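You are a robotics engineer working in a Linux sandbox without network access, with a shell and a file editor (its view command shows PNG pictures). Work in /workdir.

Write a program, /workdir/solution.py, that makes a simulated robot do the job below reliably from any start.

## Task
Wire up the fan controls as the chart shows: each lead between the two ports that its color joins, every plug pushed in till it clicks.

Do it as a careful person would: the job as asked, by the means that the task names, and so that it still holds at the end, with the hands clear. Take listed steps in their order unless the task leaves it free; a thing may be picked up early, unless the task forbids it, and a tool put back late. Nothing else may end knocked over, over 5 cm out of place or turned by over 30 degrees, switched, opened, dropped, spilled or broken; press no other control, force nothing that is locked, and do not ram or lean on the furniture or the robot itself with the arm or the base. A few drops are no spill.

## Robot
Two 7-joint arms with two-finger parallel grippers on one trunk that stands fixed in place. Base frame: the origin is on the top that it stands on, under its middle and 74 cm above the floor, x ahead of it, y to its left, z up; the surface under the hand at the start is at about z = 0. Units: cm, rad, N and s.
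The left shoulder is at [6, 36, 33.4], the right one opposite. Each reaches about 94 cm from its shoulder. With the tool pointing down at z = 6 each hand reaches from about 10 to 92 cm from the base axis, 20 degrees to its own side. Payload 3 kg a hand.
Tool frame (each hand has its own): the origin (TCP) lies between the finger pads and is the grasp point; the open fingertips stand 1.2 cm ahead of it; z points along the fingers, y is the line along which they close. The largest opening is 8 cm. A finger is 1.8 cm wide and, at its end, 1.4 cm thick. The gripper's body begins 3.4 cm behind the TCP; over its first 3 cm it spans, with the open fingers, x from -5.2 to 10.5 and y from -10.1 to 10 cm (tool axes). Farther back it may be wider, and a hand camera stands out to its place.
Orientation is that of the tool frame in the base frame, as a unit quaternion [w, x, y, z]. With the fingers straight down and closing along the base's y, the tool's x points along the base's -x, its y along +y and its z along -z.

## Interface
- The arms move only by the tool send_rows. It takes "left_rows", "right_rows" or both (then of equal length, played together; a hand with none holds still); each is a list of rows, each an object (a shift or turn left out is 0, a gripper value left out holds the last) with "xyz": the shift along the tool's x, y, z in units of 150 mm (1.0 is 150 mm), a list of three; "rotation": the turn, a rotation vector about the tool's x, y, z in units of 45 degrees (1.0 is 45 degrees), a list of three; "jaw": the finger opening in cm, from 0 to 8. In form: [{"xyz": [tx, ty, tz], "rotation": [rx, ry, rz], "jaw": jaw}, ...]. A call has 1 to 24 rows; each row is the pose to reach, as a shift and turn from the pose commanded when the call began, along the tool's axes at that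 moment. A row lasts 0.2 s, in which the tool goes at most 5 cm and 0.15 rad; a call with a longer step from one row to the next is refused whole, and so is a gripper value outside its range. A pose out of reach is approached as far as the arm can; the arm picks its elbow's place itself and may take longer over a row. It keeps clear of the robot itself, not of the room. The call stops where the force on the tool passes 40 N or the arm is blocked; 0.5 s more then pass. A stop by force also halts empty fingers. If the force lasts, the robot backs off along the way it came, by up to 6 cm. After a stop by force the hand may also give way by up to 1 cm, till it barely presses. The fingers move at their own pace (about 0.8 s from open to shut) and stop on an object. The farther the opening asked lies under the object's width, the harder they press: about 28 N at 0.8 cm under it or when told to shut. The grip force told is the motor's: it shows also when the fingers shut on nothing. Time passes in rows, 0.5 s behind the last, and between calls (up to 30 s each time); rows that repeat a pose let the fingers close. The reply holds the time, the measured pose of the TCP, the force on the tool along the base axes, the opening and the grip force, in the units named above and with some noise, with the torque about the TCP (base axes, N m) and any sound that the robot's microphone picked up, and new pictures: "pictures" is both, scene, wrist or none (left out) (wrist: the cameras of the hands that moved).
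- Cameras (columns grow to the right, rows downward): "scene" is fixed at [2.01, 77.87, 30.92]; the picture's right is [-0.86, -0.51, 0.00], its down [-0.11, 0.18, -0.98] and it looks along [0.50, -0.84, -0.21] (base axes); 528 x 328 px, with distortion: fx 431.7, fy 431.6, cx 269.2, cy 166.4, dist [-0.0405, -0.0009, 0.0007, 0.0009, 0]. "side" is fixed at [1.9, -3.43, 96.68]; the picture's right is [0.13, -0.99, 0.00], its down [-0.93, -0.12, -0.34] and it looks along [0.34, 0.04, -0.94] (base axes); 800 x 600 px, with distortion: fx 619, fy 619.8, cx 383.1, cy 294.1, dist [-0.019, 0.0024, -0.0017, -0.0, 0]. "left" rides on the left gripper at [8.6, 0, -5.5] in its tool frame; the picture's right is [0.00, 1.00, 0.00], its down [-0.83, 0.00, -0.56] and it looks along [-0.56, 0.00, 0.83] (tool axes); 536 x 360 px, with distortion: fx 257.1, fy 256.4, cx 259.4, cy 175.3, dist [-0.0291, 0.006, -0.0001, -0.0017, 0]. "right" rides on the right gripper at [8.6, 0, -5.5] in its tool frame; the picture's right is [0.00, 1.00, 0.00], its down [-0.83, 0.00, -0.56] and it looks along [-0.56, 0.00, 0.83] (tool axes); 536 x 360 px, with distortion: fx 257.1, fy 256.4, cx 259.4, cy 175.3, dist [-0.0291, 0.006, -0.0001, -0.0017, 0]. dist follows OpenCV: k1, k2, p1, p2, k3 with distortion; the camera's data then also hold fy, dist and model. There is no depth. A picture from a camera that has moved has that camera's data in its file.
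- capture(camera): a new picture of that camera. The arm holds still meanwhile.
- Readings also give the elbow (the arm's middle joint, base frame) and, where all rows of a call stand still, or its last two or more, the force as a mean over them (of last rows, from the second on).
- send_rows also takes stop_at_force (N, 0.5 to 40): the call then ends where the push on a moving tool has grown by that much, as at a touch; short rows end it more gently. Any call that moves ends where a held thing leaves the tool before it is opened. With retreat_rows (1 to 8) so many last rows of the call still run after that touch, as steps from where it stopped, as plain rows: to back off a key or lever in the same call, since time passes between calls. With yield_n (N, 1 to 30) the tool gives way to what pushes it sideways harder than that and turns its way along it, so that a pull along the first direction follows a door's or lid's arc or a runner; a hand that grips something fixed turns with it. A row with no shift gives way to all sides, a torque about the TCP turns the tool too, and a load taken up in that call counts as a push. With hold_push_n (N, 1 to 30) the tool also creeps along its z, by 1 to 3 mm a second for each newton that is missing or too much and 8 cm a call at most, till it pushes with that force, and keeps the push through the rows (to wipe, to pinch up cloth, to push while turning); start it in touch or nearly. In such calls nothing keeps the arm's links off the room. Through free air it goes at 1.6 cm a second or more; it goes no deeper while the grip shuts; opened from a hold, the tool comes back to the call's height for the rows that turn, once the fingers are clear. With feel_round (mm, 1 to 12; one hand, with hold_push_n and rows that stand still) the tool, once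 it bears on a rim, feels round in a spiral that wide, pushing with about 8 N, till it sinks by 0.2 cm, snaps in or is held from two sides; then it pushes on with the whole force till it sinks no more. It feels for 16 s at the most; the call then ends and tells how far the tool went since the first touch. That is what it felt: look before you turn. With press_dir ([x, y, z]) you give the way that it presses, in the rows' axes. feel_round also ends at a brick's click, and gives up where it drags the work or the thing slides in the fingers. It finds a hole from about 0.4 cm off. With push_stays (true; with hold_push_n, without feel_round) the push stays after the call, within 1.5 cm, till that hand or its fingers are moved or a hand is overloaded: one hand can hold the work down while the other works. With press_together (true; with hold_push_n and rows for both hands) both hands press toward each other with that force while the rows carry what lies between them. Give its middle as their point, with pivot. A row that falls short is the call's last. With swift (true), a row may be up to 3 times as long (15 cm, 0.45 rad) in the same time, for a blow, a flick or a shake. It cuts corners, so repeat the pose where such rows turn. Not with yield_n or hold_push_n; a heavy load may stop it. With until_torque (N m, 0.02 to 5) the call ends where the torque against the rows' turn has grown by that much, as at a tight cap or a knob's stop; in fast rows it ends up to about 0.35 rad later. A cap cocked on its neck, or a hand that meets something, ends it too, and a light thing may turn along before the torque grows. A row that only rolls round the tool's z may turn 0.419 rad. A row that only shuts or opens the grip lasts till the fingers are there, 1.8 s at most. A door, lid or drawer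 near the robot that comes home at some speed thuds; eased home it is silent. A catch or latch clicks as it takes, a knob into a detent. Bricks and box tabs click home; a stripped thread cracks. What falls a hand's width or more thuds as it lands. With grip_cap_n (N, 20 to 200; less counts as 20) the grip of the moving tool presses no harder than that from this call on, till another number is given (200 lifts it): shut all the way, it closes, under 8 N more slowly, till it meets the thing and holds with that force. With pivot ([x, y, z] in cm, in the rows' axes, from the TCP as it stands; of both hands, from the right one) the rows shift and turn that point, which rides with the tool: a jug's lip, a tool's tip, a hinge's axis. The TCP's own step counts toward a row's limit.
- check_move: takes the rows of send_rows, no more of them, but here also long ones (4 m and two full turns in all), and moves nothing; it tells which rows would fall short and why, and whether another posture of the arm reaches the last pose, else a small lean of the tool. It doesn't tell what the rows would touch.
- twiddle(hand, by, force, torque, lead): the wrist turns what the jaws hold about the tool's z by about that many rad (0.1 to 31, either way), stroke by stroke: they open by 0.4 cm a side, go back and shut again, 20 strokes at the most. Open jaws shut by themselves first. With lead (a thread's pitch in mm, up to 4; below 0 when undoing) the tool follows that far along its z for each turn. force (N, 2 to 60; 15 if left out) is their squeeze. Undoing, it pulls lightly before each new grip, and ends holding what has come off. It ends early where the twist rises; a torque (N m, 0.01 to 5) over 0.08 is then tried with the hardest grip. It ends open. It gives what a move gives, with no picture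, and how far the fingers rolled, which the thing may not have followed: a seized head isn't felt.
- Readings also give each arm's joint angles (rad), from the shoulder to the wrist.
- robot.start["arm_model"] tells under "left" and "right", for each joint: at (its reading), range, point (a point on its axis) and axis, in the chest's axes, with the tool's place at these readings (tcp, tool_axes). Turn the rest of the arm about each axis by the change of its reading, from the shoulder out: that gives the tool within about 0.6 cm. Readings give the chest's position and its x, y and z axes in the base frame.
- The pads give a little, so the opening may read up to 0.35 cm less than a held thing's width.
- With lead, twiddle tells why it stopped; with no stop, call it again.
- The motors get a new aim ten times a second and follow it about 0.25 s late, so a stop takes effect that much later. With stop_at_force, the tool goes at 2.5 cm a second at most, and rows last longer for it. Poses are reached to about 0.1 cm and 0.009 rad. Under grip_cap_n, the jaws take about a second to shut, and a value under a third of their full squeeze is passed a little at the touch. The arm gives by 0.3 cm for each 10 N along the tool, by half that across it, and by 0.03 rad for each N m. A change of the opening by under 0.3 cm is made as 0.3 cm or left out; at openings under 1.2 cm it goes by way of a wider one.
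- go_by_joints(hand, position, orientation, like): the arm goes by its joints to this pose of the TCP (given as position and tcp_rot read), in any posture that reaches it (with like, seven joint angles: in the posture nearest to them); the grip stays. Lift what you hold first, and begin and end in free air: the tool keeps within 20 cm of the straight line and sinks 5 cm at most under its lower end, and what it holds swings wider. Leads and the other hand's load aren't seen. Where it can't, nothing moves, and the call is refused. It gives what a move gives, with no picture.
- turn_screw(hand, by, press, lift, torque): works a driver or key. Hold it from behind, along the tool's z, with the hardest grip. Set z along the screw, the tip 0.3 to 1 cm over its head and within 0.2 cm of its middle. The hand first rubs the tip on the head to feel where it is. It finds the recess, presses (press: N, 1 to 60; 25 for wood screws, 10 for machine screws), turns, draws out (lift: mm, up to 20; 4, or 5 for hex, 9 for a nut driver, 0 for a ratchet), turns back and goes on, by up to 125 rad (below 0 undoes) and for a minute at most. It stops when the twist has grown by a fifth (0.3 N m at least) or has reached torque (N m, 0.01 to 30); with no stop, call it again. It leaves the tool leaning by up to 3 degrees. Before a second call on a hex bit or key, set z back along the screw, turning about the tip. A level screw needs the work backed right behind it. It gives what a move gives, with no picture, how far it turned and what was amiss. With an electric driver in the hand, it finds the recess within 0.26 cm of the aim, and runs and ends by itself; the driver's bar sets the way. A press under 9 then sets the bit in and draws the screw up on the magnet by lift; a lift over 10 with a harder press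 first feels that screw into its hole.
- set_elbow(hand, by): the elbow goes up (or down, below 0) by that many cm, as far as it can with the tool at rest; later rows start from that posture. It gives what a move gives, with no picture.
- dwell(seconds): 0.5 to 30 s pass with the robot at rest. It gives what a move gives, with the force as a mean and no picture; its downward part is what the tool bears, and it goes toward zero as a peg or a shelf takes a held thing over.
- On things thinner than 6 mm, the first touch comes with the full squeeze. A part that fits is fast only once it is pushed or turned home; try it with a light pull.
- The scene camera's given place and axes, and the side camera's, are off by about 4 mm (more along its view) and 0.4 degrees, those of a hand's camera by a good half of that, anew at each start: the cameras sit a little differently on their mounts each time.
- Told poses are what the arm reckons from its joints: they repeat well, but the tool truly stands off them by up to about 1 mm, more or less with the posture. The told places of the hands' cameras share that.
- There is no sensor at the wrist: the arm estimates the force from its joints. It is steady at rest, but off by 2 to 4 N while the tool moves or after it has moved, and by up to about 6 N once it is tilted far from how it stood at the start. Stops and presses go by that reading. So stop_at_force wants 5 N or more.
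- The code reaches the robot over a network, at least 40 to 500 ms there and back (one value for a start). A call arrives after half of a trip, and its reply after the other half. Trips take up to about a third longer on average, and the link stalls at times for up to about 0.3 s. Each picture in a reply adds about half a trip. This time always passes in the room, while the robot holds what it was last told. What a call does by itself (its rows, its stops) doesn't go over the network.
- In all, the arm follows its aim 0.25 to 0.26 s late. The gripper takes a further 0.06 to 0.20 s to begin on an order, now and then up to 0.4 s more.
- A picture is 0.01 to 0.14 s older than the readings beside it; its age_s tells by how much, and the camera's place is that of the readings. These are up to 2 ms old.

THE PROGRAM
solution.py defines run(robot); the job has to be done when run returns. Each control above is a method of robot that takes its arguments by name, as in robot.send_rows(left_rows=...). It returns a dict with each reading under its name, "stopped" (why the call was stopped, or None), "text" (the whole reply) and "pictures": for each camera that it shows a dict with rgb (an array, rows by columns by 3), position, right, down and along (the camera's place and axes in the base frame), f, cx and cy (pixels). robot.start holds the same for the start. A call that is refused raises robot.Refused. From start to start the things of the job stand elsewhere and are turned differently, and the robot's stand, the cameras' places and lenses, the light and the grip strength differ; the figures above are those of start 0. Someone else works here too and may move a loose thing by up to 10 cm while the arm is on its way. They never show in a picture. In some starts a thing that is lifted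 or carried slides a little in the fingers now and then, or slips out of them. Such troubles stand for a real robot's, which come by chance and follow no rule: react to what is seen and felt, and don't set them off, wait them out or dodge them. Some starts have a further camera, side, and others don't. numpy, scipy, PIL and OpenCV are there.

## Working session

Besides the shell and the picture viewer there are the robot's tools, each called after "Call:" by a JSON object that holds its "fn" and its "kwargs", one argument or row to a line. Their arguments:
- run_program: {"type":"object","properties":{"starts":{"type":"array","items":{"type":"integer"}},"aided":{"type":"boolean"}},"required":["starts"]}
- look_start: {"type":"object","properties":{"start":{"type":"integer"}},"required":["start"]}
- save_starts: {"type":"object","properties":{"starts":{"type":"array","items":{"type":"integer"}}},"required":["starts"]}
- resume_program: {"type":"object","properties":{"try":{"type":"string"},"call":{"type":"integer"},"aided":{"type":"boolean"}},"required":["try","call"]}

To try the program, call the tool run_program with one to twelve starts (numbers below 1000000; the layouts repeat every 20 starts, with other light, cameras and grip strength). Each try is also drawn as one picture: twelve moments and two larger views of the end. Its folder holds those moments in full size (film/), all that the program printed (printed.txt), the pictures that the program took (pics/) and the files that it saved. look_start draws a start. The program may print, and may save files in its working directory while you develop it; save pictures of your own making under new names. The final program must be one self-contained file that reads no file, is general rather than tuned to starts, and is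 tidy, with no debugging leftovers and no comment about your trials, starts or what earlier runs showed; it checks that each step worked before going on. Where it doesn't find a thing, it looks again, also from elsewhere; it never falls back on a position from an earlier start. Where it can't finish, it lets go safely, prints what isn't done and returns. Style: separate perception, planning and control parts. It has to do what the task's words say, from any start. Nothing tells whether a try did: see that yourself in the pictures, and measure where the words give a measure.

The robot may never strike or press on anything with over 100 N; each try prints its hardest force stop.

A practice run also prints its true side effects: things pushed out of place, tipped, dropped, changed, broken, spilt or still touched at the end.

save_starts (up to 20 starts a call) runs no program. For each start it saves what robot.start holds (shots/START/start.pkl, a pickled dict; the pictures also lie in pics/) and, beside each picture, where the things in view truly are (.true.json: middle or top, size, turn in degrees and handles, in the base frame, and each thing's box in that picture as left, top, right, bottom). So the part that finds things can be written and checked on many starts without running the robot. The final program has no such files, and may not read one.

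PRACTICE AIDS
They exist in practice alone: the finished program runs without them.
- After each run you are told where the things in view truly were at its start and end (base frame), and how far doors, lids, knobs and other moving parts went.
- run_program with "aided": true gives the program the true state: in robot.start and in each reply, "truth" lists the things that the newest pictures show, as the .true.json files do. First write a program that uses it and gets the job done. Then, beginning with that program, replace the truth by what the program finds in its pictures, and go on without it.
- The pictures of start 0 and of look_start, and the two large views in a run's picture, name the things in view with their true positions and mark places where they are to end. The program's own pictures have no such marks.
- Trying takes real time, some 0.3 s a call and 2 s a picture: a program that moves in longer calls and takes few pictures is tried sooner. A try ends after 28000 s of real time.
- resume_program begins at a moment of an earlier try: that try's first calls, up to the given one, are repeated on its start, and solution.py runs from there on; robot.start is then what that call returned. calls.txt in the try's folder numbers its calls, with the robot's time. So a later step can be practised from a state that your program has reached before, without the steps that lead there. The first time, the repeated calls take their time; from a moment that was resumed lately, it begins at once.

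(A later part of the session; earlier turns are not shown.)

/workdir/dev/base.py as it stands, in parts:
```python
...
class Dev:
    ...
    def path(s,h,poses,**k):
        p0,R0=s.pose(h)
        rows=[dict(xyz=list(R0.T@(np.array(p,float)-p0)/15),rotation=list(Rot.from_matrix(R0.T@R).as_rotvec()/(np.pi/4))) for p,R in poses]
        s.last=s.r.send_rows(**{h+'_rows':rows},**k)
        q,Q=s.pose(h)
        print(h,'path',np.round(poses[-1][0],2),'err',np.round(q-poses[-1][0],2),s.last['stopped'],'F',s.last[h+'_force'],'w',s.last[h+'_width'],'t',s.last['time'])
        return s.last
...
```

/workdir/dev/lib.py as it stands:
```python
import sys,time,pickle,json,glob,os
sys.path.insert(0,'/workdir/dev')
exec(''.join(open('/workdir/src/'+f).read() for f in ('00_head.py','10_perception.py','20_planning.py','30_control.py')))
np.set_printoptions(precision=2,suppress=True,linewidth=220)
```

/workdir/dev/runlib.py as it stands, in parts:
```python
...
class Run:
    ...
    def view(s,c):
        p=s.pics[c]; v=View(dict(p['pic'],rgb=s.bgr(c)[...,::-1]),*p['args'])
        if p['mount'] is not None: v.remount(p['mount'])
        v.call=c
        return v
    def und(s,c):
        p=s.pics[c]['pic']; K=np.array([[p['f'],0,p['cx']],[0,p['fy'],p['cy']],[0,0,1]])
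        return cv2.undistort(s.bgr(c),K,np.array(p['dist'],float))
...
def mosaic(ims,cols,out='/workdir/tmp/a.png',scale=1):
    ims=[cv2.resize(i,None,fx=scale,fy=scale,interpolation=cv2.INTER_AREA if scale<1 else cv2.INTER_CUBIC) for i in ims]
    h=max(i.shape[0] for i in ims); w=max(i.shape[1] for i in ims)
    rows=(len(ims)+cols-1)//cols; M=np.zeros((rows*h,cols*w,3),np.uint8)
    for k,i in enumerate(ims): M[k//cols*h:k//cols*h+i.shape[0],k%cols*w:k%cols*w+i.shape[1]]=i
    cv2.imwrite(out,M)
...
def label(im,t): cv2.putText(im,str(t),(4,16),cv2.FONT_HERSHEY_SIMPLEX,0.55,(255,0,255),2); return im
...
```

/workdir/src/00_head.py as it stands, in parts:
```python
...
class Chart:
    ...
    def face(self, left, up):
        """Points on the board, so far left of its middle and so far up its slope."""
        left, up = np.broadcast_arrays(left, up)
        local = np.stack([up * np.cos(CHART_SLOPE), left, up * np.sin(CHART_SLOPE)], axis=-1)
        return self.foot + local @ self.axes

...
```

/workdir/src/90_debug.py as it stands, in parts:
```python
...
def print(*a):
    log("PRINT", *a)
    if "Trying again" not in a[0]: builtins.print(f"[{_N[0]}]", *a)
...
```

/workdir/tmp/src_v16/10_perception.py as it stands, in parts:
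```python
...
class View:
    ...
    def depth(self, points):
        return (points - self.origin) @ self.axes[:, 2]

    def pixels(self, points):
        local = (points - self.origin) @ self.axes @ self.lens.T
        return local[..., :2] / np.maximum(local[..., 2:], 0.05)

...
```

```bash
cd /workdir; cat src/10_perception.py
```

```text
# ----------------------------------------------------------------------------
# Perception
# ----------------------------------------------------------------------------

# Log colour ratios (red to green, blue to yellow) with the table's taken as zero:
# for each colour, the background nearest to it and the colour itself.
NEUTRAL = np.array([-0.08, 0.27])
HUES = {"red": ((0, 0), (1.0, -0.4)), "green": ((0, 0), (-0.92, 0.07)),
        "yellow": ((0, 0), (0.06, -1.1)), "blue": (NEUTRAL, (-0.55, 1.19))}
PAD_CORNER = np.array([0.75, 3.67, 1.2])    # an open finger pad's inner corner, in the tool's frame


class View:
    """One picture of a hand camera, freed of distortion."""

    def __init__(self, picture, tool_position, tool_axes, opening, table_tint=None):
        self.origin = np.array(picture["position"], float)
        self.axes = np.column_stack([picture["right"], picture["down"], picture["along"]])
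        self.focal = picture["f"]
        self.lens = np.array([[picture["f"], 0, picture["cx"]],
                              [0, picture.get("fy", picture["f"]), picture["cy"]], [0, 0, 1]])
        rgb = cv2.undistort(np.asarray(picture["rgb"], np.float32), self.lens,
                            np.array(picture.get("dist", np.zeros(5)), float))
        self.shape = rgb.shape[:2]
        self.soft = cv2.GaussianBlur(np.sqrt(np.maximum(rgb, 0)), (0, 0), 0.7)
        self.value = rgb.max(axis=2) + 4
        logs = np.log(cv2.GaussianBlur(rgb, (0, 0), 0.6) + 4)
        self.tint = np.dstack([logs[..., 0] - logs[..., 1], logs[..., 2] - logs[..., :2].mean(2)])
        self.tool_position, self.tool_axes = tool_position, tool_axes
        self.clear = self._beside_fingers(opening)
        self.table_tint = self._table_tint() if table_tint is None else table_tint
        self.tint -= self.table_tint
        self._shares = {}

    def remount(self, mount):
        """Correct the told place of the camera by a shift and a turn along its own axes."""
        self.origin = self.origin + self.axes @ mount[:3]
        self.axes = self.axes @ Rotation.from_rotvec(mount[3:]).as_matrix()

    def in_tool_frame(self):
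        view = copy(self)
        view.origin = (self.origin - self.tool_position) @ self.tool_axes
        view.axes = self.tool_axes.T @ self.axes
        view._shares = {}
        return view

    def with_fingers(self):
        view = copy(self)
        view.clear = np.ones(self.shape, bool)
        return view

    def _beside_fingers(self, opening):
        fingers = np.zeros(self.shape, bool)
        for side in (-1, 1):
            tip = grid((-1.0, 1.0), side * (opening / 2 + np.array([-0.3, 1.6])), (-0.8, 1.45))
            root = grid((-1.3, 1.3), side * (opening / 2 + np.array([0.2, 3.2])), (-4.2,))
            for part in (tip, np.vstack([tip[::2], root])):
                fingers |= self.outline(self.tool_position + part @ self.tool_axes.T, 3)
        return ~fingers

    def _table_tint(self):
        tints = self.sample(self.tint, grid(np.arange(31, 50), np.arange(-20, 36), (0,)))
        return np.nanmedian(tints, axis=0)

    def depth(self, points):
        return (points - self.origin) @ self.axes[:, 2]

    def pixels(self, points):
        local = (points - self.origin) @ self.axes @ self.lens.T
        return local[..., :2] / np.maximum(local[..., 2:], 0.05)

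    def ray(self, pixel):
        return unit(self.axes @ np.linalg.solve(self.lens, [pixel[0], pixel[1], 1]))

    def at_height(self, pixel, height):
        ray = self.ray(pixel)
        return self.origin + np.multiply.outer((height - self.origin[2]) / min(ray[2], -0.05), ray)

    def outline(self, points, grow=0):
        """The pixels that the points' convex hull covers."""
        mask = np.zeros(self.shape, np.uint8)
        hull = cv2.convexHull(np.clip(self.pixels(points), -2e4, 2e4).round().astype(np.int32))
        cv2.fillConvexPoly(mask, hull, 1)
        return cv2.dilate(mask, np.ones((2 * grow + 1,) * 2, np.uint8)) > 0

    def sample(self, image, points):
        """The image's values where the points show; NaN where they don't."""
        pixels = self.pixels(points).astype(np.float32).reshape(-1, 2)
        rows = -(-len(pixels) // 1000)
        where = np.resize(pixels, (rows * 1000, 2)).reshape(rows, 1000, 2)
        known = np.where(self.clear.reshape(self.shape + (1,) * (image.ndim - 2)), image, np.nan)
        values = cv2.remap(known.astype(np.float32), where, None, cv2.INTER_LINEAR,
                           borderValue=(np.nan,) * 4)
        values = values.reshape((-1,) + image.shape[2:])[:len(pixels)]
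        return values.reshape(points.shape[:-1] + image.shape[2:])

    def hide(self, points, grow=2):
        self.clear = self.clear & ~self.outline(points, grow)

    def share(self, colour):
        """For each pixel, how much of it has that colour, from 0 to 1."""
        if colour not in self._shares:
            self._shares[colour] = self._black() if colour == "black" else self._hue(colour)
        return self._shares[colour]

    def _hue(self, colour):
        ground, hue = np.array(HUES[colour], np.float32)
        offset, way = self.tint - ground, unit(hue - ground)
        along, aside = offset @ way, np.abs(offset @ [-way[1], way[0]])
        amount = np.clip((along / np.linalg.norm(hue - ground) - 0.16) / 0.44, 0, 1)
        return (amount * np.clip((0.12 + 0.75 * along - aside) / 0.15, 0, 1)).astype(np.float32)

    def _black(self):
        size = int(2.8 * self.focal / max(self.origin[2] - 2, 8)) | 1
        kernel = cv2.getStructuringElement(cv2.MORPH_ELLIPSE, (size, size))
        ground = cv2.morphologyEx(cv2.GaussianBlur(self.value, (0, 0), 1), cv2.MORPH_CLOSE, kernel)
        return self.darkness(ground)

    def darkness(self, ground):
        grey = np.clip((0.55 - np.linalg.norm(self.tint - NEUTRAL, axis=2)) / 0.2, 0, 1)
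        return (np.clip((0.85 - self.value / ground) / 0.4, 0, 1) * grey).astype(np.float32)


def mean_known(values, axis=0, fill=0.0):
    known = np.isfinite(values)
    count = known.sum(axis=axis)
    return np.where(count > 0, np.where(known, values, 0).sum(axis=axis) / np.maximum(count, 1), fill)


def ring_score(view, points):
    """How well a gold ring round a dark hole shows at each of the points."""
    def circle(image, radius):
        offsets = np.array([radius * heading(a) for a in np.arange(12) * np.pi / 6])
        return view.sample(image, points[..., None, :] + offsets)

    gold = np.clip(-view.tint[..., 1], -0.25, 0.6)
    light = np.log(view.value)
    ring = np.sort(circle(gold, 0.58) - circle(gold, 1.12), axis=-1)[..., :9].mean(axis=-1)
    hole = np.median(circle(light, 0.58), axis=-1) - circle(light, 0.12).mean(axis=-1)
    return np.clip(ring / 0.6, 0, 1) * np.clip(0.3 + hole, 0, 1.3)


def find_ring(views, near, reach=1.0):
    """The middle of the port's ring near that point, and how well it shows."""
    for step in (reach / 5, reach / 20):
        offsets = np.arange(-5, 6) * step
        points = near + grid(offsets, offsets, (0,))
        scores = mean_known(np.array([ring_score(view, points) for view in views]))
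        weights = np.maximum(scores - 0.85 * scores.max(), 0) + 1e-9
        near = weights @ points / weights.sum()
    return near, scores.max()


def find_hole(view, near):
    """The middle of a port's hole, seen between the fingers from close by; None if it is hidden."""
    view = view.with_fingers()
    ring, score = find_ring([view], near, 0.6)
    offsets = grid(*[np.arange(-0.5, 0.51, 0.04)] * 2, (0,))
    offsets = offsets[np.linalg.norm(offsets, axis=1) < 0.5]
    for _ in range(2):
        light = view.sample(view.value, ring + offsets)
        hole, rim = np.percentile(light, (10, 75))
        dark = np.clip((rim - light) / (rim - hole + 1e-6) - 0.3, 0, 0.5) + 1e-9
        ring = ring + dark @ offsets / dark.sum()
    return ring if score > 0.4 and np.linalg.norm(ring - near) < 0.6 else None


def shows_plug(views, colour, port):
    """Whether a plug of that colour stands in the port; True if no view can tell."""
    points = port + np.outer((1.3, 2.0, 2.6), Z)
    return mean_known(np.ravel([view.sample(view.share(colour), points) for view in views]), fill=1) > 0.35


def find_ports(views):
    """The ten ports in the chart's order, or None."""
    step = 0.25
    xs, ys = np.arange(14, 52, step), np.arange(-44, 44, step)
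    points = np.dstack([*np.meshgrid(xs, ys, indexing="ij"), np.full((len(xs), len(ys)), PORT_TOP)])
    scores = np.nan_to_num([ring_score(view, points) for view in views]).max(axis=0)
    peaks = (scores == ndimage.maximum_filter(scores, 9)) & (scores > 0.3)
    rings = points[peaks][np.argsort(-scores[peaks])[:24]]
    if len(rings) < 7:
        return None

    def near_line(first, second):
        return np.abs(np.cross(rings - first, unit(second - first))[:, 2]) < 0.7

    in_row = max((near_line(a, b) for a, b in product(rings, rings) if a[1] > b[1] + 10),
                 key=np.sum, default=None)
    if in_row is None or in_row.all() or in_row.sum() < 6:
        return None
    slope, offset = np.polyfit(rings[in_row, 1], rings[in_row, 0], 1)
    ys = ys[::-1]
    line = np.column_stack([offset + slope * ys, ys, np.full(len(ys), PORT_TOP)])
    rows = np.round((line[:, 0] - xs[0]) / step).astype(int).clip(0, len(xs) - 1)
    along = ndimage.maximum_filter(scores, (5, 1))[rows, np.arange(len(ys))[::-1]]
    places = arrange_row(ndimage.gaussian_filter1d(along, 1), step)
    ports = np.vstack([line[places], rings[~in_row][0]])
    found = [find_ring(views, port) for port in ports]
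    for first, last, _ in BOXES:
        shifts = [found[i][0] - ports[i] for i in range(first, last + 1) if found[i][1] > 0.2]
        if 2 * len(shifts) <= last - first:
            return None
        ports[first:last + 1] += np.median(shifts, axis=0)
    return ports


def arrange_row(scores, step):
    """The places along the row that suit the boxes' pattern of ports best."""
    best = {place: (score, [place]) for place, score in enumerate(scores)}
    for port in range(1, 9):
        new_box = any(port == first for first, _, _ in BOXES)
        gaps = range(int(6 / step), int(14 / step)) if new_box else [round(PORT_PITCH / step)]
        reached = {}
        for (place, (total, path)), gap in product(best.items(), gaps):
            there = place + gap
            if there < len(scores) and total + scores[there] > reached.get(there, (-1,))[0]:
                reached[there] = (total + scores[there], path + [there])
        best = reached
    return max(best.values())[1]


def pad_corners(views):
    """Where the tips of the open finger pads show: they alone are dark in every picture."""
    light = np.max([view.value / np.median(view.value) for view in views], axis=0)
    corners = []
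    for side in (-1, 1):
        left, top = (views[0].in_tool_frame().pixels(PAD_CORNER * (1, side, 1))
                     + (20 * side - 40, -30)).astype(int)
        patch = cv2.resize(light[top:top + 75, left:left + 80], None, fx=4, fy=4)
        labels, _ = ndimage.label(patch < np.percentile(patch, (8, 75)).mean())
        rows, columns = np.nonzero(labels == np.bincount(labels[labels > 0]).argmax())
        inner = columns.min() if side > 0 else columns.max() + 1
        corners.append((left + inner / 4 - 0.5, top + rows.min() / 4 - 0.5))
    return np.array(corners)


def calibrate(views, ports):
    """How the camera truly sits on its mount, and the ports.

    The pictures show the ports' rings from several sides, and the open fingers.
    """
    own, corners = views[0].in_tool_frame(), pad_corners(views)
    sights = []
    for view, (index, port) in product(views, enumerate(ports)):
        ring, score = find_ring([view], port, 1.2)
        if score > 0.45:
            sights.append((view, index, view.pixels(ring)))
    box_of = [box for box, (first, last, _) in enumerate(BOXES) for _ in range(first, last + 1)]

    def shifted(values):
        return ports + np.pad(values[6:].reshape(-1, 2), ((0, 0), (0, 1)))

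    def misfit(values):
        turn, places = Rotation.from_rotvec(values[3:6]).as_matrix(), shifted(values)
        errors = [values[:3] / 0.2, values[3:6] / rad(0.3), values[6:]]
        errors += [(places - ports)[i + 1, :2] / 0.1 - (places - ports)[i, :2] / 0.1
                   for i in range(len(ports) - 1) if box_of[i] == box_of[i + 1]]
        marks = [(view, places[index], pixel, 0.07) for view, index, pixel in sights]
        marks += [(own, PAD_CORNER * (1, side, 1), pixel, 0.02) for side, pixel in zip((-1, 1), corners)]
        for view, point, pixel, slack in marks:
            local = ((point - view.origin) @ view.axes - values[:3]) @ turn @ view.lens.T
            errors.append((local[:2] / local[2] - pixel) / np.hypot(0.4, slack * view.focal / local[2]))
        return np.concatenate(errors)

    values = least_squares(misfit, np.zeros(6 + 2 * len(ports)), loss="soft_l1", x_scale="jac").x
    return values[:6], shifted(values)


def find_chart(views, near=None):
    """Where the chart stands, from the outline of its pale board; None if it doesn't show."""
    edge, rise = np.linspace(-20, 20, 17), np.linspace(1, 15, 8)
    inside = np.vstack([grid(edge, (0.35,)), grid((-20.65, 20.65), rise), grid(edge[::2], (3.5, 22))])
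    sides = grid((-21.35, 21.35), rise)
    before = grid((-0.35, -1.2), edge, (-0.25,))
    pales = [np.clip(1.6 - np.linalg.norm(view.tint - NEUTRAL * 0.9, axis=2) / 0.15, 0, 1)
             for view in views]
    origin = Chart(np.zeros(3), 0.0)
    marks = np.vstack([origin.face(*inside.T), origin.face(*sides.T), before])
    signs = np.where(np.arange(len(marks)) < len(inside), 1, -1)

    def best_of(guesses, blur):
        turns = Rotation.from_rotvec(np.outer(guesses[:, 2], Z)).as_matrix()
        points = marks @ turns.transpose(0, 2, 1) + (guesses * [1, 1, 0] + 0.25 * Z)[:, None]
        seen = mean_known(np.array([view.sample(cv2.GaussianBlur(pale, (0, 0), blur), points)
                                    for view, pale in zip(views, pales)]), fill=0.5)
        scores = ((2 * seen - 1) * signs).mean(axis=1)
        return guesses[scores.argmax()], scores.max()

    if near is None:
        guess, _ = best_of(grid(np.arange(41, 60, 1.2), np.arange(-20, 28, 1.5),
                                rad(np.arange(-18, 19, 3))), 4)
    else:
        guess = np.array([*near.foot[:2], near.yaw])
    for scale, blur in ((1, 2), (0.35, 1), (0.12, 1)):
        steps = np.arange(-3, 4) * scale
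        guess, score = best_of(guess + grid(0.5 * steps, 0.7 * steps, rad(steps)), blur)
    return Chart(np.array([guess[0], guess[1], 0.25]), guess[2]) if score > 0.45 else None


def read_chart(view, chart):
    """The colour of the line that ends at each port, or None.

    A scan across the board that cuts nine lines gives the row's ports from left to
    right. The line that has only one end in the row leads to the lamp.
    """
    step = 0.1
    lefts = np.arange(CHART_HALF_WIDTH - 0.5, 0.5 - CHART_HALF_WIDTH, -step)
    readings = []
    for up in np.arange(5, CHART_LENGTH - 5, 0.25):
        points = chart.face(lefts[:, None], up + np.linspace(-0.7, 0.7, 5))
        shares = np.array([view.sample(view.share(colour), points).min(axis=1) for colour in COLOURS])
        if np.isnan(shares).any():
            continue
        runs = ndimage.find_objects(ndimage.label(shares.max(axis=0) > 0.5)[0])
        row = [COLOURS[shares[:, run].sum(axis=1).argmax()] for run, in runs
               if (run.stop - run.start) * step > 0.35]
        single = [colour for colour in COLOURS if row.count(colour) == 1]
        if len(row) == 9 and len(single) == 1 and max(map(row.count, COLOURS)) == 2:
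            readings.append(tuple(row + single))
    return max(readings, key=readings.count) if len(readings) >= 3 else None


RIM = np.array([(np.cos(a), np.sin(a)) for a in np.arange(16) * np.pi / 8])
# A plug's parts, each as two rims (place along the axis, radius): body, boot, cable.
PLUG_PARTS = (((PLUG_HALF, PLUG_RADIUS), (-PLUG_HALF, PLUG_RADIUS)),
              ((-PLUG_HALF, 0.38), (-PLUG_HALF - BOOT, 0.27)),
              ((-PLUG_HALF, CABLE_RADIUS), (-PLUG_HALF - BOOT - 2, CABLE_RADIUS)))


def silhouette(view, centre, axis, pixels, parts=PLUG_PARTS):
    """How far, in pixels, each of these pixels lies outside a plug's outline."""
    rim = RIM @ across(axis)
    outside = np.full(len(pixels), np.inf)
    for part in parts:
        points = np.vstack([centre + along * axis + radius * rim for along, radius in part])
        corners = view.pixels(points)
        hull = corners[cv2.convexHull(corners.astype(np.float32), returnPoints=False)[:, 0]]
        edges = np.roll(hull, -1, axis=0) - hull
        normals = edges[:, ::-1] * [1, -1] / (np.linalg.norm(edges, axis=1)[:, None] + 1e-9)
        outside = np.minimum(outside, (pixels @ normals.T - (hull * normals).sum(axis=1)).max(axis=1))
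    return outside


def fit_plug(views, guess, trust=(0.02, 0.02, 0.3, 0.05, 0.6), rounds=(0.3, 0.0)):
    """The plug near the guess whose outline suits the pictures best.

    trust weighs a shift along x, y and z and the two turns against the pictures.
    """
    plug = guess
    for blur in rounds:
        patches = [patch for view in views if (patch := plug_patch(view, plug, blur))]
        if not patches:
            return Plug(guess.colour, guess.centre, guess.axis)
        tilts = np.array(across(guess.axis))

        def pose(change):
            return guess.centre + change[:3], unit(guess.axis + change[3:] @ tilts)

        def covers(change):
            return np.concatenate([np.clip(0.5 - silhouette(view, *pose(change), pixels) / soft, 0, 1)
                                   for view, pixels, _, soft, _ in patches])

        seen = np.concatenate([patch[2] for patch in patches])
        weight = np.concatenate([np.full(len(patch[2]), patch[4]) for patch in patches])
        start = np.concatenate([plug.centre - guess.centre, tilts @ plug.axis / (plug.axis @ guess.axis)])
        change = least_squares(
            lambda change: np.concatenate([weight * (covers(change - 1) - seen), trust * (change - 1)]),
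            start + 1, diff_step=5e-3, max_nfev=10, xtol=2e-3, ftol=1e-3).x - 1
        cover = covers(change)
        plug = Plug(guess.colour, *pose(change))
        plug.match = weight**2 @ np.minimum(cover, seen) / (weight**2 @ np.maximum(cover, seen) + 0.05)
    return plug


def plug_patch(view, plug, blur):
    """The pixels round a plug: view, places, colour shares, edge width and weight."""
    if view.depth(plug.centre) < 4:
        return None
    scale = view.focal / view.depth(plug.centre)
    reach = PLUG_HALF + BOOT + 0.3 + blur
    rim = RIM @ across(plug.axis) * (PLUG_RADIUS + 0.4 + blur)
    near = view.outline(plug.centre + np.vstack([rim + reach * plug.axis, rim - reach * plug.axis]))
    stride = max(1, round(scale / 12))
    rows, columns = np.nonzero((near & view.clear)[::stride, ::stride])
    rows, columns = rows * stride, columns * stride
    if len(rows) * stride**2 < 2 * scale**2:
        return None
    share = view.share(plug.colour)
    if blur:
        share = cv2.GaussianBlur(share, (0, 0), 0.6 * blur * scale)
    return (view, np.column_stack([columns, rows]).astype(float), share[rows, columns],
            2.0 + 1.8 * blur * scale, stride / scale)


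def thick_blobs(view, colour):
    """The patches of that colour that are as thick as a plug: middle and long way, in pixels."""
    thickness = cv2.distanceTransform((view.share(colour) > 0.5).astype(np.uint8), cv2.DIST_L2, 5)
    scale = view.focal / view.origin[2]
    labels, _ = ndimage.label((thickness > 0.43 * scale) & view.clear, np.ones((3, 3)))
    for label, box in enumerate(ndimage.find_objects(labels), 1):
        pixels = (np.argwhere(labels[box] == label) + [box[0].start, box[1].start])[:, ::-1]
        if 0.15 * scale**2 < len(pixels) < 5 * scale**2:
            middle = pixels.mean(axis=0)
            yield middle, np.linalg.svd(pixels - middle, full_matrices=False)[2][0]


def find_plugs(views, colour, skip=()):
    """The plugs of that colour, the clearest first, but for those near the points in skip."""
    heights = np.arange(PLUG_RADIUS, 14, 0.25)
    blurred = [cv2.GaussianBlur(view.share(colour), (0, 0), 0.3 * view.focal / view.origin[2])
               for view in views]
    guesses = []
    for view in views:
        for middle, way in thick_blobs(view, colour):
            line = view.at_height(middle, heights)
            support = np.array([other.sample(share, line) for other, share in zip(views, blurred)])
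            scores = (np.nan_to_num(support, nan=0.6) - 0.6).sum(axis=0) - 0.015 * heights
            best = scores.argmax()
            axis = unit(view.at_height(middle + way, heights[best]) - line[best])
            guesses.append((scores[best], Plug(colour, line[best], axis)))
    plugs, tried = [], list(skip)
    for score, guess in sorted(guesses, key=lambda entry: -entry[0])[:10]:
        if score < 0.1 or any(np.linalg.norm(guess.centre - point) < 1.3 for point in tried):
            continue
        axes = [guess.axis, -guess.axis] + [-Z] * int(guess.centre[2] > 1.6)
        plug = max((fit_plug(views, Plug(colour, guess.centre, axis)) for axis in axes),
                   key=lambda plug: plug.match)
        if plug.match > 0.58 and all(np.linalg.norm(plug.centre - point) > 1.1 for point in tried):
            plugs.append(plug)
            tried.append(plug.centre)
    return sorted(plugs, key=lambda plug: -plug.match)


def settled(plug):
    """The plug resting on the table, flat or on its pin, if the pictures allow that."""
    dips = rad(np.arange(0, 41))
    heights = PLUG_RADIUS * np.cos(dips) + PLUG_HALF * np.sin(dips)
    misfits = (((dips - np.arcsin(-plug.axis[2])) / rad(5))**2
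               + (np.maximum(plug.centre[2] - heights, -0.15) / 0.15)**2 - 1.5 * (dips == 0))
    best = misfits.argmin()
    if misfits[best] > 4 and plug.centre[2] > heights[best]:
        return plug
    axis = np.cos(dips[best]) * unit(plug.axis * (1, 1, 0)) - np.sin(dips[best]) * Z
    return Plug(plug.colour, np.append(plug.centre[:2], heights[best]), axis, plug.match)


def refit(views, plug):
    """The plug as these views show it, beginning with the first: where it was thought, or flat."""
    guesses = [plug]
    if abs(plug.axis[2]) > 0.1 or abs(plug.centre[2] - PLUG_RADIUS) > 0.25:
        below = views[0].at_height(views[0].pixels(plug.centre), PLUG_RADIUS)
        guesses.append(Plug(plug.colour, below, unit(plug.axis * (1, 1, 0) + 1e-6 * X)))
    return max((fit_plug(views, guess) for guess in guesses), key=lambda fit: fit.match)


def find_held(views, guess):
    """The plug between the fingers, in the tool's frame, from the edges of its two rims.

    The views differ in their background, so only the plug's edges show in all of them.
    """
    views = [view.in_tool_frame().with_fingers() for view in views]
    front, flank = np.linspace(-65, 65, 13), np.linspace(70, 140, 8)
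    angles = rad(np.concatenate([front, -flank, np.linspace(-55, 55, 9), flank]))[:, None]
    in_front = np.arange(len(angles))[:, None] < len(front)
    along, radius = np.where(in_front, 1.25, -PLUG_HALF), np.where(in_front, 0.55, 0.62)
    weights = np.where(in_front, 0.4 / len(front), 0.6 / (len(angles) - len(front)))[:, 0]
    ways = np.array([guess.axis, Y, np.cross(Y, guess.axis)])

    def best_of(changes):
        slants = guess.slant + changes[:, 3]
        axes = np.column_stack([-np.sin(slants), 0 * slants, np.cos(slants)])
        centres = guess.centre + changes[:, :3] @ ways + 0.5 * (axes - guess.axis)
        outward = np.cos(angles) * np.cross(axes, Y)[:, None] + np.sin(angles) * Y
        rims = centres[:, None] + along * axes[:, None] + radius * outward
        steps = np.nan_to_num([np.linalg.norm(view.sample(view.soft, rims + 0.045 * outward)
                                              - view.sample(view.soft, rims - 0.045 * outward), axis=-1)
                               for view in views])
        matches = (steps / (steps + 1)).prod(axis=0) ** (1 / len(views)) @ weights
        beyond = (rims + 0.15 * outward)[:, 3:len(front) - 3]
        spill = np.min([view.sample(view.share(guess.colour), beyond) for view in views], axis=0)
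        doubts = (0.02 * np.linalg.norm(changes / (0.3, 0.1, 0.15, rad(6)), axis=1)
                  + 0.15 * mean_known(spill, axis=1) + (slants < rad(60)))
        best = (matches - doubts).argmax()
        return changes[best], Plug(guess.colour, centres[best], axes[best], matches[best])

    change, _ = best_of(grid((-0.4, 0, 0.4), (-0.04, 0.04), np.arange(-0.8, 0.81, 0.04),
                             rad(np.arange(-20, 41, 1.2))))
    fine = np.arange(-3, 4)
    return best_of(change + grid(0.1 * fine, 0.025 * fine, 0.02 * fine, rad(0.5 * fine)))[1]


def shows_whole(views, first, second):
    """Whether the lead between two loose plugs shows in one piece: nothing lies across it."""
    step, corner = 0.12, np.minimum(first.centre, second.centre)[:2] - 12
    far = np.maximum(first.centre, second.centre)[:2] + 12
    xs, ys = (np.arange(low, high, step) for low, high in zip(corner, far))
    points = np.dstack([*np.meshgrid(xs, ys, indexing="ij"), np.full((len(xs), len(ys)), 0.3)])
    shares = mean_known(np.array([view.sample(view.share(first.colour), points) for view in views]))
    labels, _ = ndimage.label(shares > 0.25, np.ones((3, 3)))
    ends = [labels[tuple(((plug.centre[:2] - corner) / step).astype(int))] for plug in (first, second)]
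    return ends[0] == ends[1] != 0


def cable_cover(views, points, colours=COLOURS):
    """For each point, how surely a lead of one of these colours lies there."""
    covers = []
    for colour in colours:
        shares = np.array([view.sample(view.share(colour), points) for view in views])
        least = np.nan_to_num(shares, nan=1.0).min(axis=0)
        covers.append(np.where(np.isfinite(shares).any(axis=0), least, 0))
    return np.max(covers, axis=0)
```

```bash
cd /workdir; ls runs/020_start0 runs/020_start0/film runs/020_start0/pics | head -120; cat dev/runlib.py; cat src/90_debug.py; cat build.sh
```

```text
runs/020_start0:
calls.txt
dbg.pkl
dbg.txt
film
film.png
pics
printed.txt
solution.py

runs/020_start0/film:
00_0s.png
01_22s.png
02_41s.png
03_66s.png
04_89s.png
05_104s.png
06_128s.png
07_132s.png
08_138s.png
09_148s.png
10_173s.png
11_205s.png

runs/020_start0/pics:
000_left.json
000_left.png
000_right.json
000_right.png
000_scene.json
000_scene.png
000_side.json
000_side.png
007_left.json
007_left.png
010_left.json
010_left.png
012_left.json
012_left.png
016_left.json
016_left.png
019_left.json
019_left.png
022_left.json
022_left.png
027_right.json
027_right.png
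029_right.json
029_right.png
032_right.json
032_right.png
036_right.json
036_right.png
039_right.json
039_right.png
044_right.json
044_right.png
046_right.json
046_right.png
049_right.json
049_right.png
051_right.json
051_right.png
054_right.json
054_right.png
056_right.json
056_right.png
065_scene.json
065_scene.png
079_right.json
079_right.png
084_scene.json
084_scene.png
085_right.json
085_right.png
087_scene.json
087_scene.png
088_right.json
088_right.png
090_scene.json
090_scene.png
091_right.json
091_right.png
093_scene.json
093_scene.png
094_right.json
094_right.png
096_scene.json
096_scene.png
097_right.json
097_right.png
099_scene.json
099_scene.png
100_right.json
100_right.png
102_scene.json
102_scene.png
103_right.json
103_right.png
105_scene.json
105_scene.png
106_right.json
106_right.png
108_scene.json
108_scene.png
109_right.json
109_right.png
111_scene.json
111_scene.png
112_right.json
112_right.png
114_scene.json
114_scene.png
115_right.json
115_right.png
127_left.json
127_left.png
129_left.json
129_left.png
132_left.json
from lib import *
class Run:
    def __init__(s, name):
        s.dir='/workdir/runs/'+name
        s.d=pickle.load(open(s.dir+'/dbg.pkl','rb'))
        files=sorted([f for f in glob.glob(s.dir+'/pics/*.png') if not os.path.basename(f).startswith('000') and ('left' in os.path.basename(f) or 'right' in os.path.basename(f))], key=lambda f:int(os.path.basename(f).split('_')[0]))
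        s.pics={}
        for p,f in zip(s.d['pics'],files): p['file']=f; s.pics[p['call']]=p
        s.states={q['call']:q for q in s.d['states']}
    def bgr(s,c): return cv2.imread(s.pics[c]['file'])
    def view(s,c):
        p=s.pics[c]; v=View(dict(p['pic'],rgb=s.bgr(c)[...,::-1]),*p['args'])
        if p['mount'] is not None: v.remount(p['mount'])
        v.call=c
        return v
    def und(s,c):
        p=s.pics[c]['pic']; K=np.array([[p['f'],0,p['cx']],[0,p['fy'],p['cy']],[0,0,1]])
        return cv2.undistort(s.bgr(c),K,np.array(p['dist'],float))
    def truth(s,c,colour,near):
        T=[t for t in s.pics[c]['truth'] if t['name']==colour+' plug']
        return min(T,key=lambda t:np.linalg.norm(np.array(t['centre'])-near)) if T else None
def mosaic(ims,cols,out='/workdir/tmp/a.png',scale=1):
    ims=[cv2.resize(i,None,fx=scale,fy=scale,interpolation=cv2.INTER_AREA if scale<1 else cv2.INTER_CUBIC) for i in ims]
    h=max(i.shape[0] for i in ims); w=max(i.shape[1] for i in ims)
    rows=(len(ims)+cols-1)//cols; M=np.zeros((rows*h,cols*w,3),np.uint8)
    for k,i in enumerate(ims): M[k//cols*h:k//cols*h+i.shape[0],k%cols*w:k%cols*w+i.shape[1]]=i
    cv2.imwrite(out,M)
def contour(im,mask,col):
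    cs,_=cv2.findContours(mask.astype(np.uint8),cv2.RETR_LIST,cv2.CHAIN_APPROX_NONE); cv2.drawContours(im,cs,-1,col,1)
def label(im,t): cv2.putText(im,str(t),(4,16),cv2.FONT_HERSHEY_SIMPLEX,0.55,(255,0,255),2); return im
def main():
    r=Run(sys.argv[1]); cols=int(sys.argv[2]); sc=float(sys.argv[3])
    mosaic([label(r.bgr(int(c)),c) for c in sys.argv[4:]],cols,scale=sc)
def job_at(r,call,views=True):
    n=int(r.dir.split('start')[1])
    start=r.d.get('start') or pickle.load(open(f'/workdir/shots/{n}/start.pkl','rb'))
    class R: pass
    R.start=start; j=Job(R); st=r.states[call]
    j.readings=dict(start); j.readings.update(st['readings']); j.arm=j.arms[st['hand']]
    j.scene=Scene(st['ports'],st['wiring'],Chart(*st['chart']),set(st['filled']),[Plug(*p) for p in st['plugs']],[],st['setbacks'])
    if views:
        j.scene.views=[r.view(c) for c in st['views']]
        for v in j.scene.views: v.hide(j.scene.chart.corners())
    return j
if __name__=='__main__': main()


# ---- development only ----
import pickle, time, traceback, builtins
np.set_printoptions(precision=2, suppress=True, linewidth=220)
_LOG = open("dbg.txt", "w"); _J = [None]; _N = [0]; _T = [[]]; _VIEWS = []; _PICS = []
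def log(*a):
    builtins.print(f"[{_N[0]}]", *a, file=_LOG, flush=True)
def print(*a):
    log("PRINT", *a)
    if "Trying again" not in a[0]: builtins.print(f"[{_N[0]}]", *a)
class _Robot:
    def __init__(s, r): s._r = r; s.start = r.start; s.Refused = r.Refused
    def __getattr__(s, n):
        def f(**k):
            _N[0] += 1
            rep = getattr(s._r, n)(**k)
            if n == "capture":
                T = rep.get("truth") or []; _T[0] = T if isinstance(T, list) else T["things"]
            elif rep.get("heard") or rep.get("stopped"):
                log("   heard", rep.get("heard"), "stopped", (rep.get("stopped") or "")[:150])
            if "feel_round" in k: log("   feel_round", [l for l in rep["text"].split("\n") if not l.startswith(("left", "right", "time", "chest"))])
            return rep
        return f
def _true(colour, near):
    T = [t for t in _T[0] if t["name"] == colour + " plug"]
    return min(T, key=lambda t: np.linalg.norm(t["centre"] - near)) if T else None
def _ps(p): return f"{p.colour} {p.centre} yaw {np.degrees(bearing(p.axis)):.0f} dip {np.degrees(np.arcsin(-p.axis[2])):.0f} m {p.match:.2f}"
def _err(p):
    t = _true(p.colour, p.centre)
    return "" if t is None else f" err {p.centre - t['centre']} true dip {90 - t.get('tilt', 0):.0f}"
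def _wrap(cls, name, after=None, before=None):
    old = getattr(cls, name)
    def new(self, *a, **k):
        if before: before(self, *a, **k)
        t = time.process_time(); r = old(self, *a, **k)
        if after: after(self, r, time.process_time() - t, *a, **k)
        return r
    setattr(cls, name, new)
_init = View.__init__
def _vinit(self, picture, *a, **k):
    _init(self, picture, *a, **k); self.call = _N[0]
    _PICS.append(dict(call=_N[0], pic={q: v for q, v in picture.items() if q != "rgb"}, args=a, truth=_T[0], hand=_J[0].arm.hand, mount=_J[0].arm.mount))
View.__init__ = _vinit
def _survey(j, r, t, *a, **k):
    log(f"SURVEY {j.arm.hand} t={j.readings['time']:.0f} cpu {t:.1f} filled {sorted(j.scene.filled)} chart {j.scene.chart.foot[:2]} {np.degrees(j.scene.chart.yaw):.1f} views {[v.call for v in j.scene.views]}")
    for p in j.scene.plugs:
        if not any(o.colour == p.colour and np.linalg.norm(o.centre - p.centre) < 0.6 for o in _VIEWS): log("   ", _ps(p))
    _VIEWS[:] = j.scene.plugs
    log("    seated:", [(t["name"][:3], t["centre"], t.get("tilt")) for t in _T[0] if "plug" in t["name"] and t["centre"][2] > 4.3 and str(t["centre"]) not in _SEEN and not _SEEN.add(str(t["centre"]))])
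    want = 10 - len(j.scene.filled)
    if len(j.scene.plugs) != want: log("    MISSING", want - len(j.scene.plugs))
    s = j.scene; _STATES.append(dict(call=_N[0], ports=s.ports, wiring=s.wiring, chart=(s.chart.foot, s.chart.yaw), filled=set(s.filled), plugs=[(p.colour, p.centre, p.axis, p.match) for p in s.plugs], views=[v.call for v in s.views], setbacks=list(s.tried), hand=j.arm.hand, readings={k: v for k, v in j.readings.items() if k.startswith(("left", "right"))}))
_STATES = []; _SEEN = set()
_wrap(Job, "survey", _survey)
_wrap(Job, "next_move", lambda j, m, t: log(f"MOVE cpu {t:.1f}", None if m is None else f"{m.hand} cost {m.cost:.1f} {_ps(m.plug)} -> " + (f"{m.kind} {m.stroke[-1][:2] - m.stroke[0][:2]} {np.degrees(m.stroke[0][3:])} open {m.opening:.1f}" if m.stroke else f"port {m.port} {m.kind} end {m.other_end} mate {m.mate}")))
_wrap(Job, "refind", lambda j, p, t, *a: log("   refind", _ps(p), _err(p)))
def _hold(j, h, t, h0, port):
    a = j.arm; w = Plug(h.colour, a.read("position") + a.axes @ h.centre, a.axes @ h.axis); T = _true(h.colour, w.centre)
    log(f"   hold {h.centre} th {np.degrees(h.slant):.0f} m {h.match:.2f} prior {h0.centre[::2]} {np.degrees(h0.slant):.0f} w {a.read('width')} yl {np.degrees(a.pose[3:]).round()}", f"true {(T['centre'] - a.pose[:3]) @ a.axes} tilt {T.get('tilt', 0)}" if T else "")
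_wrap(Job, "look_at_hold", _hold)
_send = Arm.send
def _send2(a, rows, **k):
    f = a.read("force"); r = _send(a, rows, **k)
    if r: log(f"   stop at {a.pose[:3]} {np.degrees(a.pose[3:]).round()} force {f} -> {a.read('force')} guard {k.get('stop_at_force')}")
    return r
Arm.send = _send2
_S = []
def _sent(a, r, t, rows, **k):
    if _S: _S.append((a.pose[2] - _S[0], a.read("force")[2]))
def _pressed(j, r, t, home):
    log(f"   press {r} at {j.arm.pose[:2]} grip {j.arm.read('gripper_force')}:", " ".join(f"{h:.2f}/{f:.0f}" for h, f in _S[1:])); _S.clear()
_wrap(Job, "press", _pressed, lambda j, home: _S.__setitem__(slice(None), [home]))
_wrap(Arm, "send", _sent)
_fh = find_hole
def find_hole(view, near):
    r = _fh(view, near); log("   hole", r if r is None else f"{r[:2]} shift {(r - near)[:2]}"); return r
_wrap(Job, "learn_camera", lambda j, r, t, v: log("camera", j.arm.hand, j.arm.mount[:3], np.degrees(j.arm.mount[3:]), j.scene.ports[[0, 8, 9], :2].ravel()))
_wrap(Job, "__init__", lambda j, r, t, robot: _J.__setitem__(0, j))
_run = run
def run(robot):
    t = time.time()
    try: _run(_Robot(robot))
    except Exception:
        log(traceback.format_exc()); builtins.print(traceback.format_exc()[-700:])
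    j = _J[0]
    pickle.dump(dict(pics=_PICS, states=_STATES, start={k: v if k != "pictures" else {n: dict(position=p["position"]) for n, p in v.items()} for k, v in robot.start.items()}), open("dbg.pkl", "wb"))
    if _T[0]: log("END", [(t["name"][:3], t["centre"]) for t in _T[0] if "plug" in t["name"]])
    builtins.print(f"real {time.time() - t:.0f} s, cpu {time.process_time():.0f} s")
#!/bin/bash
cd /workdir
if [ "$1" = final ]; then cat src/00_head.py src/10_perception.py src/20_planning.py src/30_control.py > solution.py
else cat src/00_head.py src/10_perception.py src/20_planning.py src/30_control.py src/90_debug.py $2 > solution.py; fi
python -m py_compile solution.py && wc -l solution.py
```

```bash
cd /workdir; cat runs/020_start0/printed.txt | head -30; cat shots/0/*side*.true.json 2>/dev/null | head -5; ls shots/0 shots/0/pics; python - <<'E'
import sys; sys.path.insert(0,'dev')
import cv2, numpy as np, glob
d='runs/020_start0/pics/'
ims=[cv2.imread(d+f'{n:03d}_right.png') for n in (29,36,44,127,132) if glob.glob(d+f'{n:03d}_right.png')]
print([i.shape for i in ims])
E
```

```text
[119] Not plugged in: supply OUT, wall LINE, wall FAN, wall LIGHT, receiver LIGHT IN, receiver FAN IN, receiver LIGHT OUT, receiver FAN OUT, motor POWER, lamp POWER
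real 170 s, cpu 23 s
shots/0:
pics
start.pkl

shots/0/pics:
000_left.json
000_left.png
000_left.true.json
000_right.json
000_right.png
000_right.true.json
000_scene.json
000_scene.png
000_scene.true.json
000_side.json
000_side.png
000_side.true.json
[(360, 536, 3), (360, 536, 3), (360, 536, 3)]
```

View /workdir/runs/020_start0/film.png

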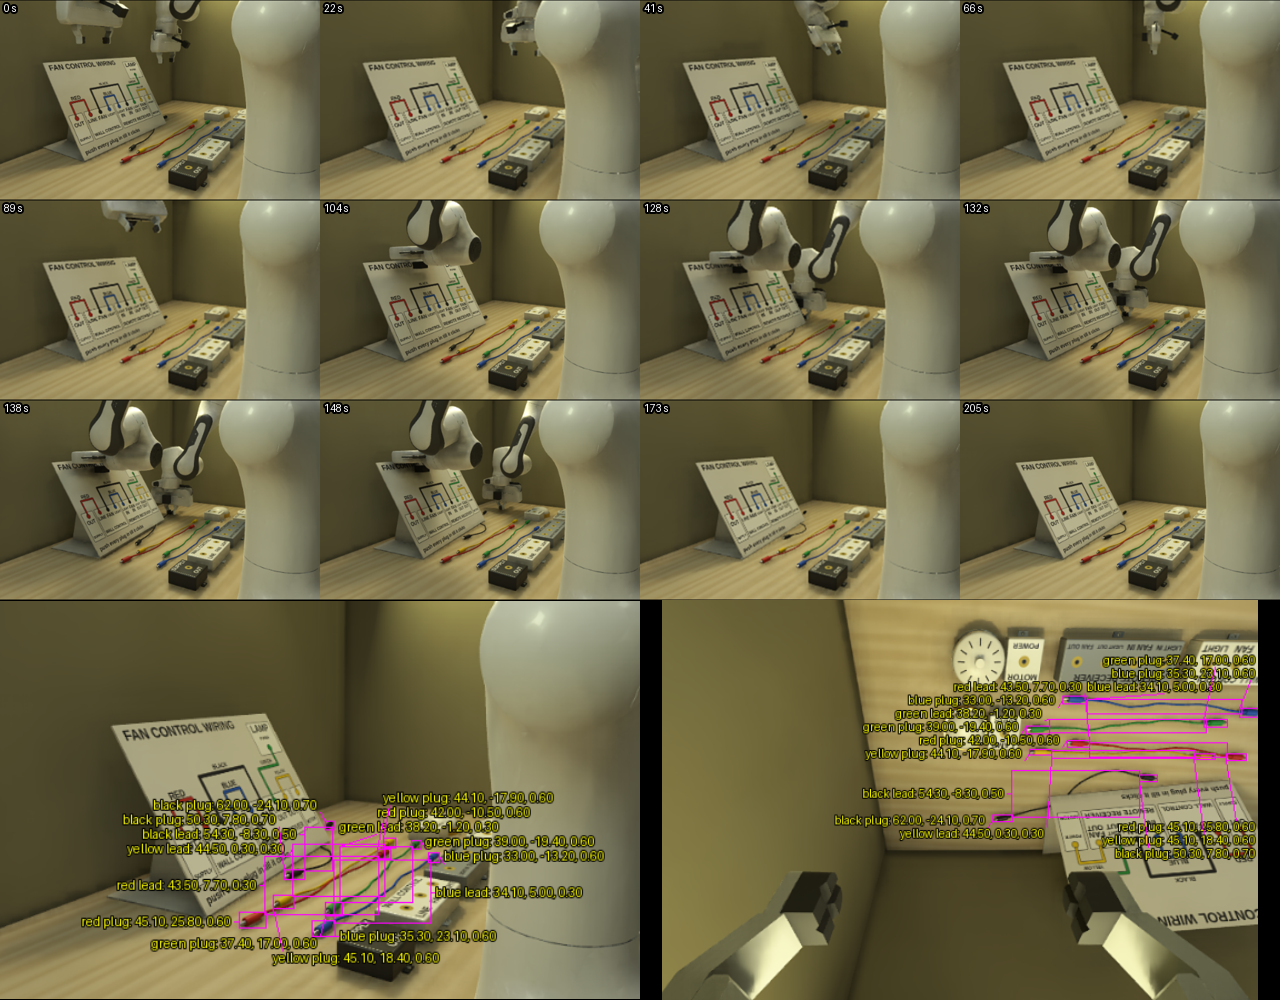

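```bash
cd /workdir; ls runs/020_start0/pics/*left.png runs/020_start0/pics/*right.png | xargs -n1 basename | tr '\n' ' '; python - <<'E'
import sys; sys.path.insert(0,'dev')
from runlib import *
ims=[]
for name in ('020_start0','020_start2','020_start11'):
    r=Run(name)
    sts=sorted(r.states)
    for st in (sts[0],sts[-1]):
        s=r.states[st]; ch=Chart(*s['chart'])
        corner=ch.face(-17,0)
        best=[]
        for c in s['views']:
            v=r.view(c); p=v.pixels(corner)
            if 40<p[0]<496 and 40<p[1]<320:
                best.append((v.depth(corner),c,p))
        best.sort(key=lambda x:x[0])
        for d,c,p in best[:2]:
            im=r.und(c); h=int(11*257/d)
            M=np.float32([[160/h,0,160-p[0]*160/h],[0,160/h,160-p[1]*160/h]])
            ims.append(label(cv2.warpAffine(im,M,(320,320),flags=cv2.INTER_CUBIC),f'{name[4:]} {c}'))
mosaic(ims,4)
E
```

```text
000_left.png 000_right.png 007_left.png 010_left.png 012_left.png 016_left.png 019_left.png 022_left.png 027_right.png 029_right.png 032_right.png 036_right.png 039_right.png 044_right.png 046_right.png 049_right.png 051_right.png 054_right.png 056_right.png 079_right.png 085_right.png 088_right.png 091_right.png 094_right.png 097_right.png 100_right.png 103_right.png 106_right.png 109_right.png 112_right.png 115_right.png 127_left.png 129_left.png 132_left.png 134_left.png 136_left.png 138_left.png 
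```

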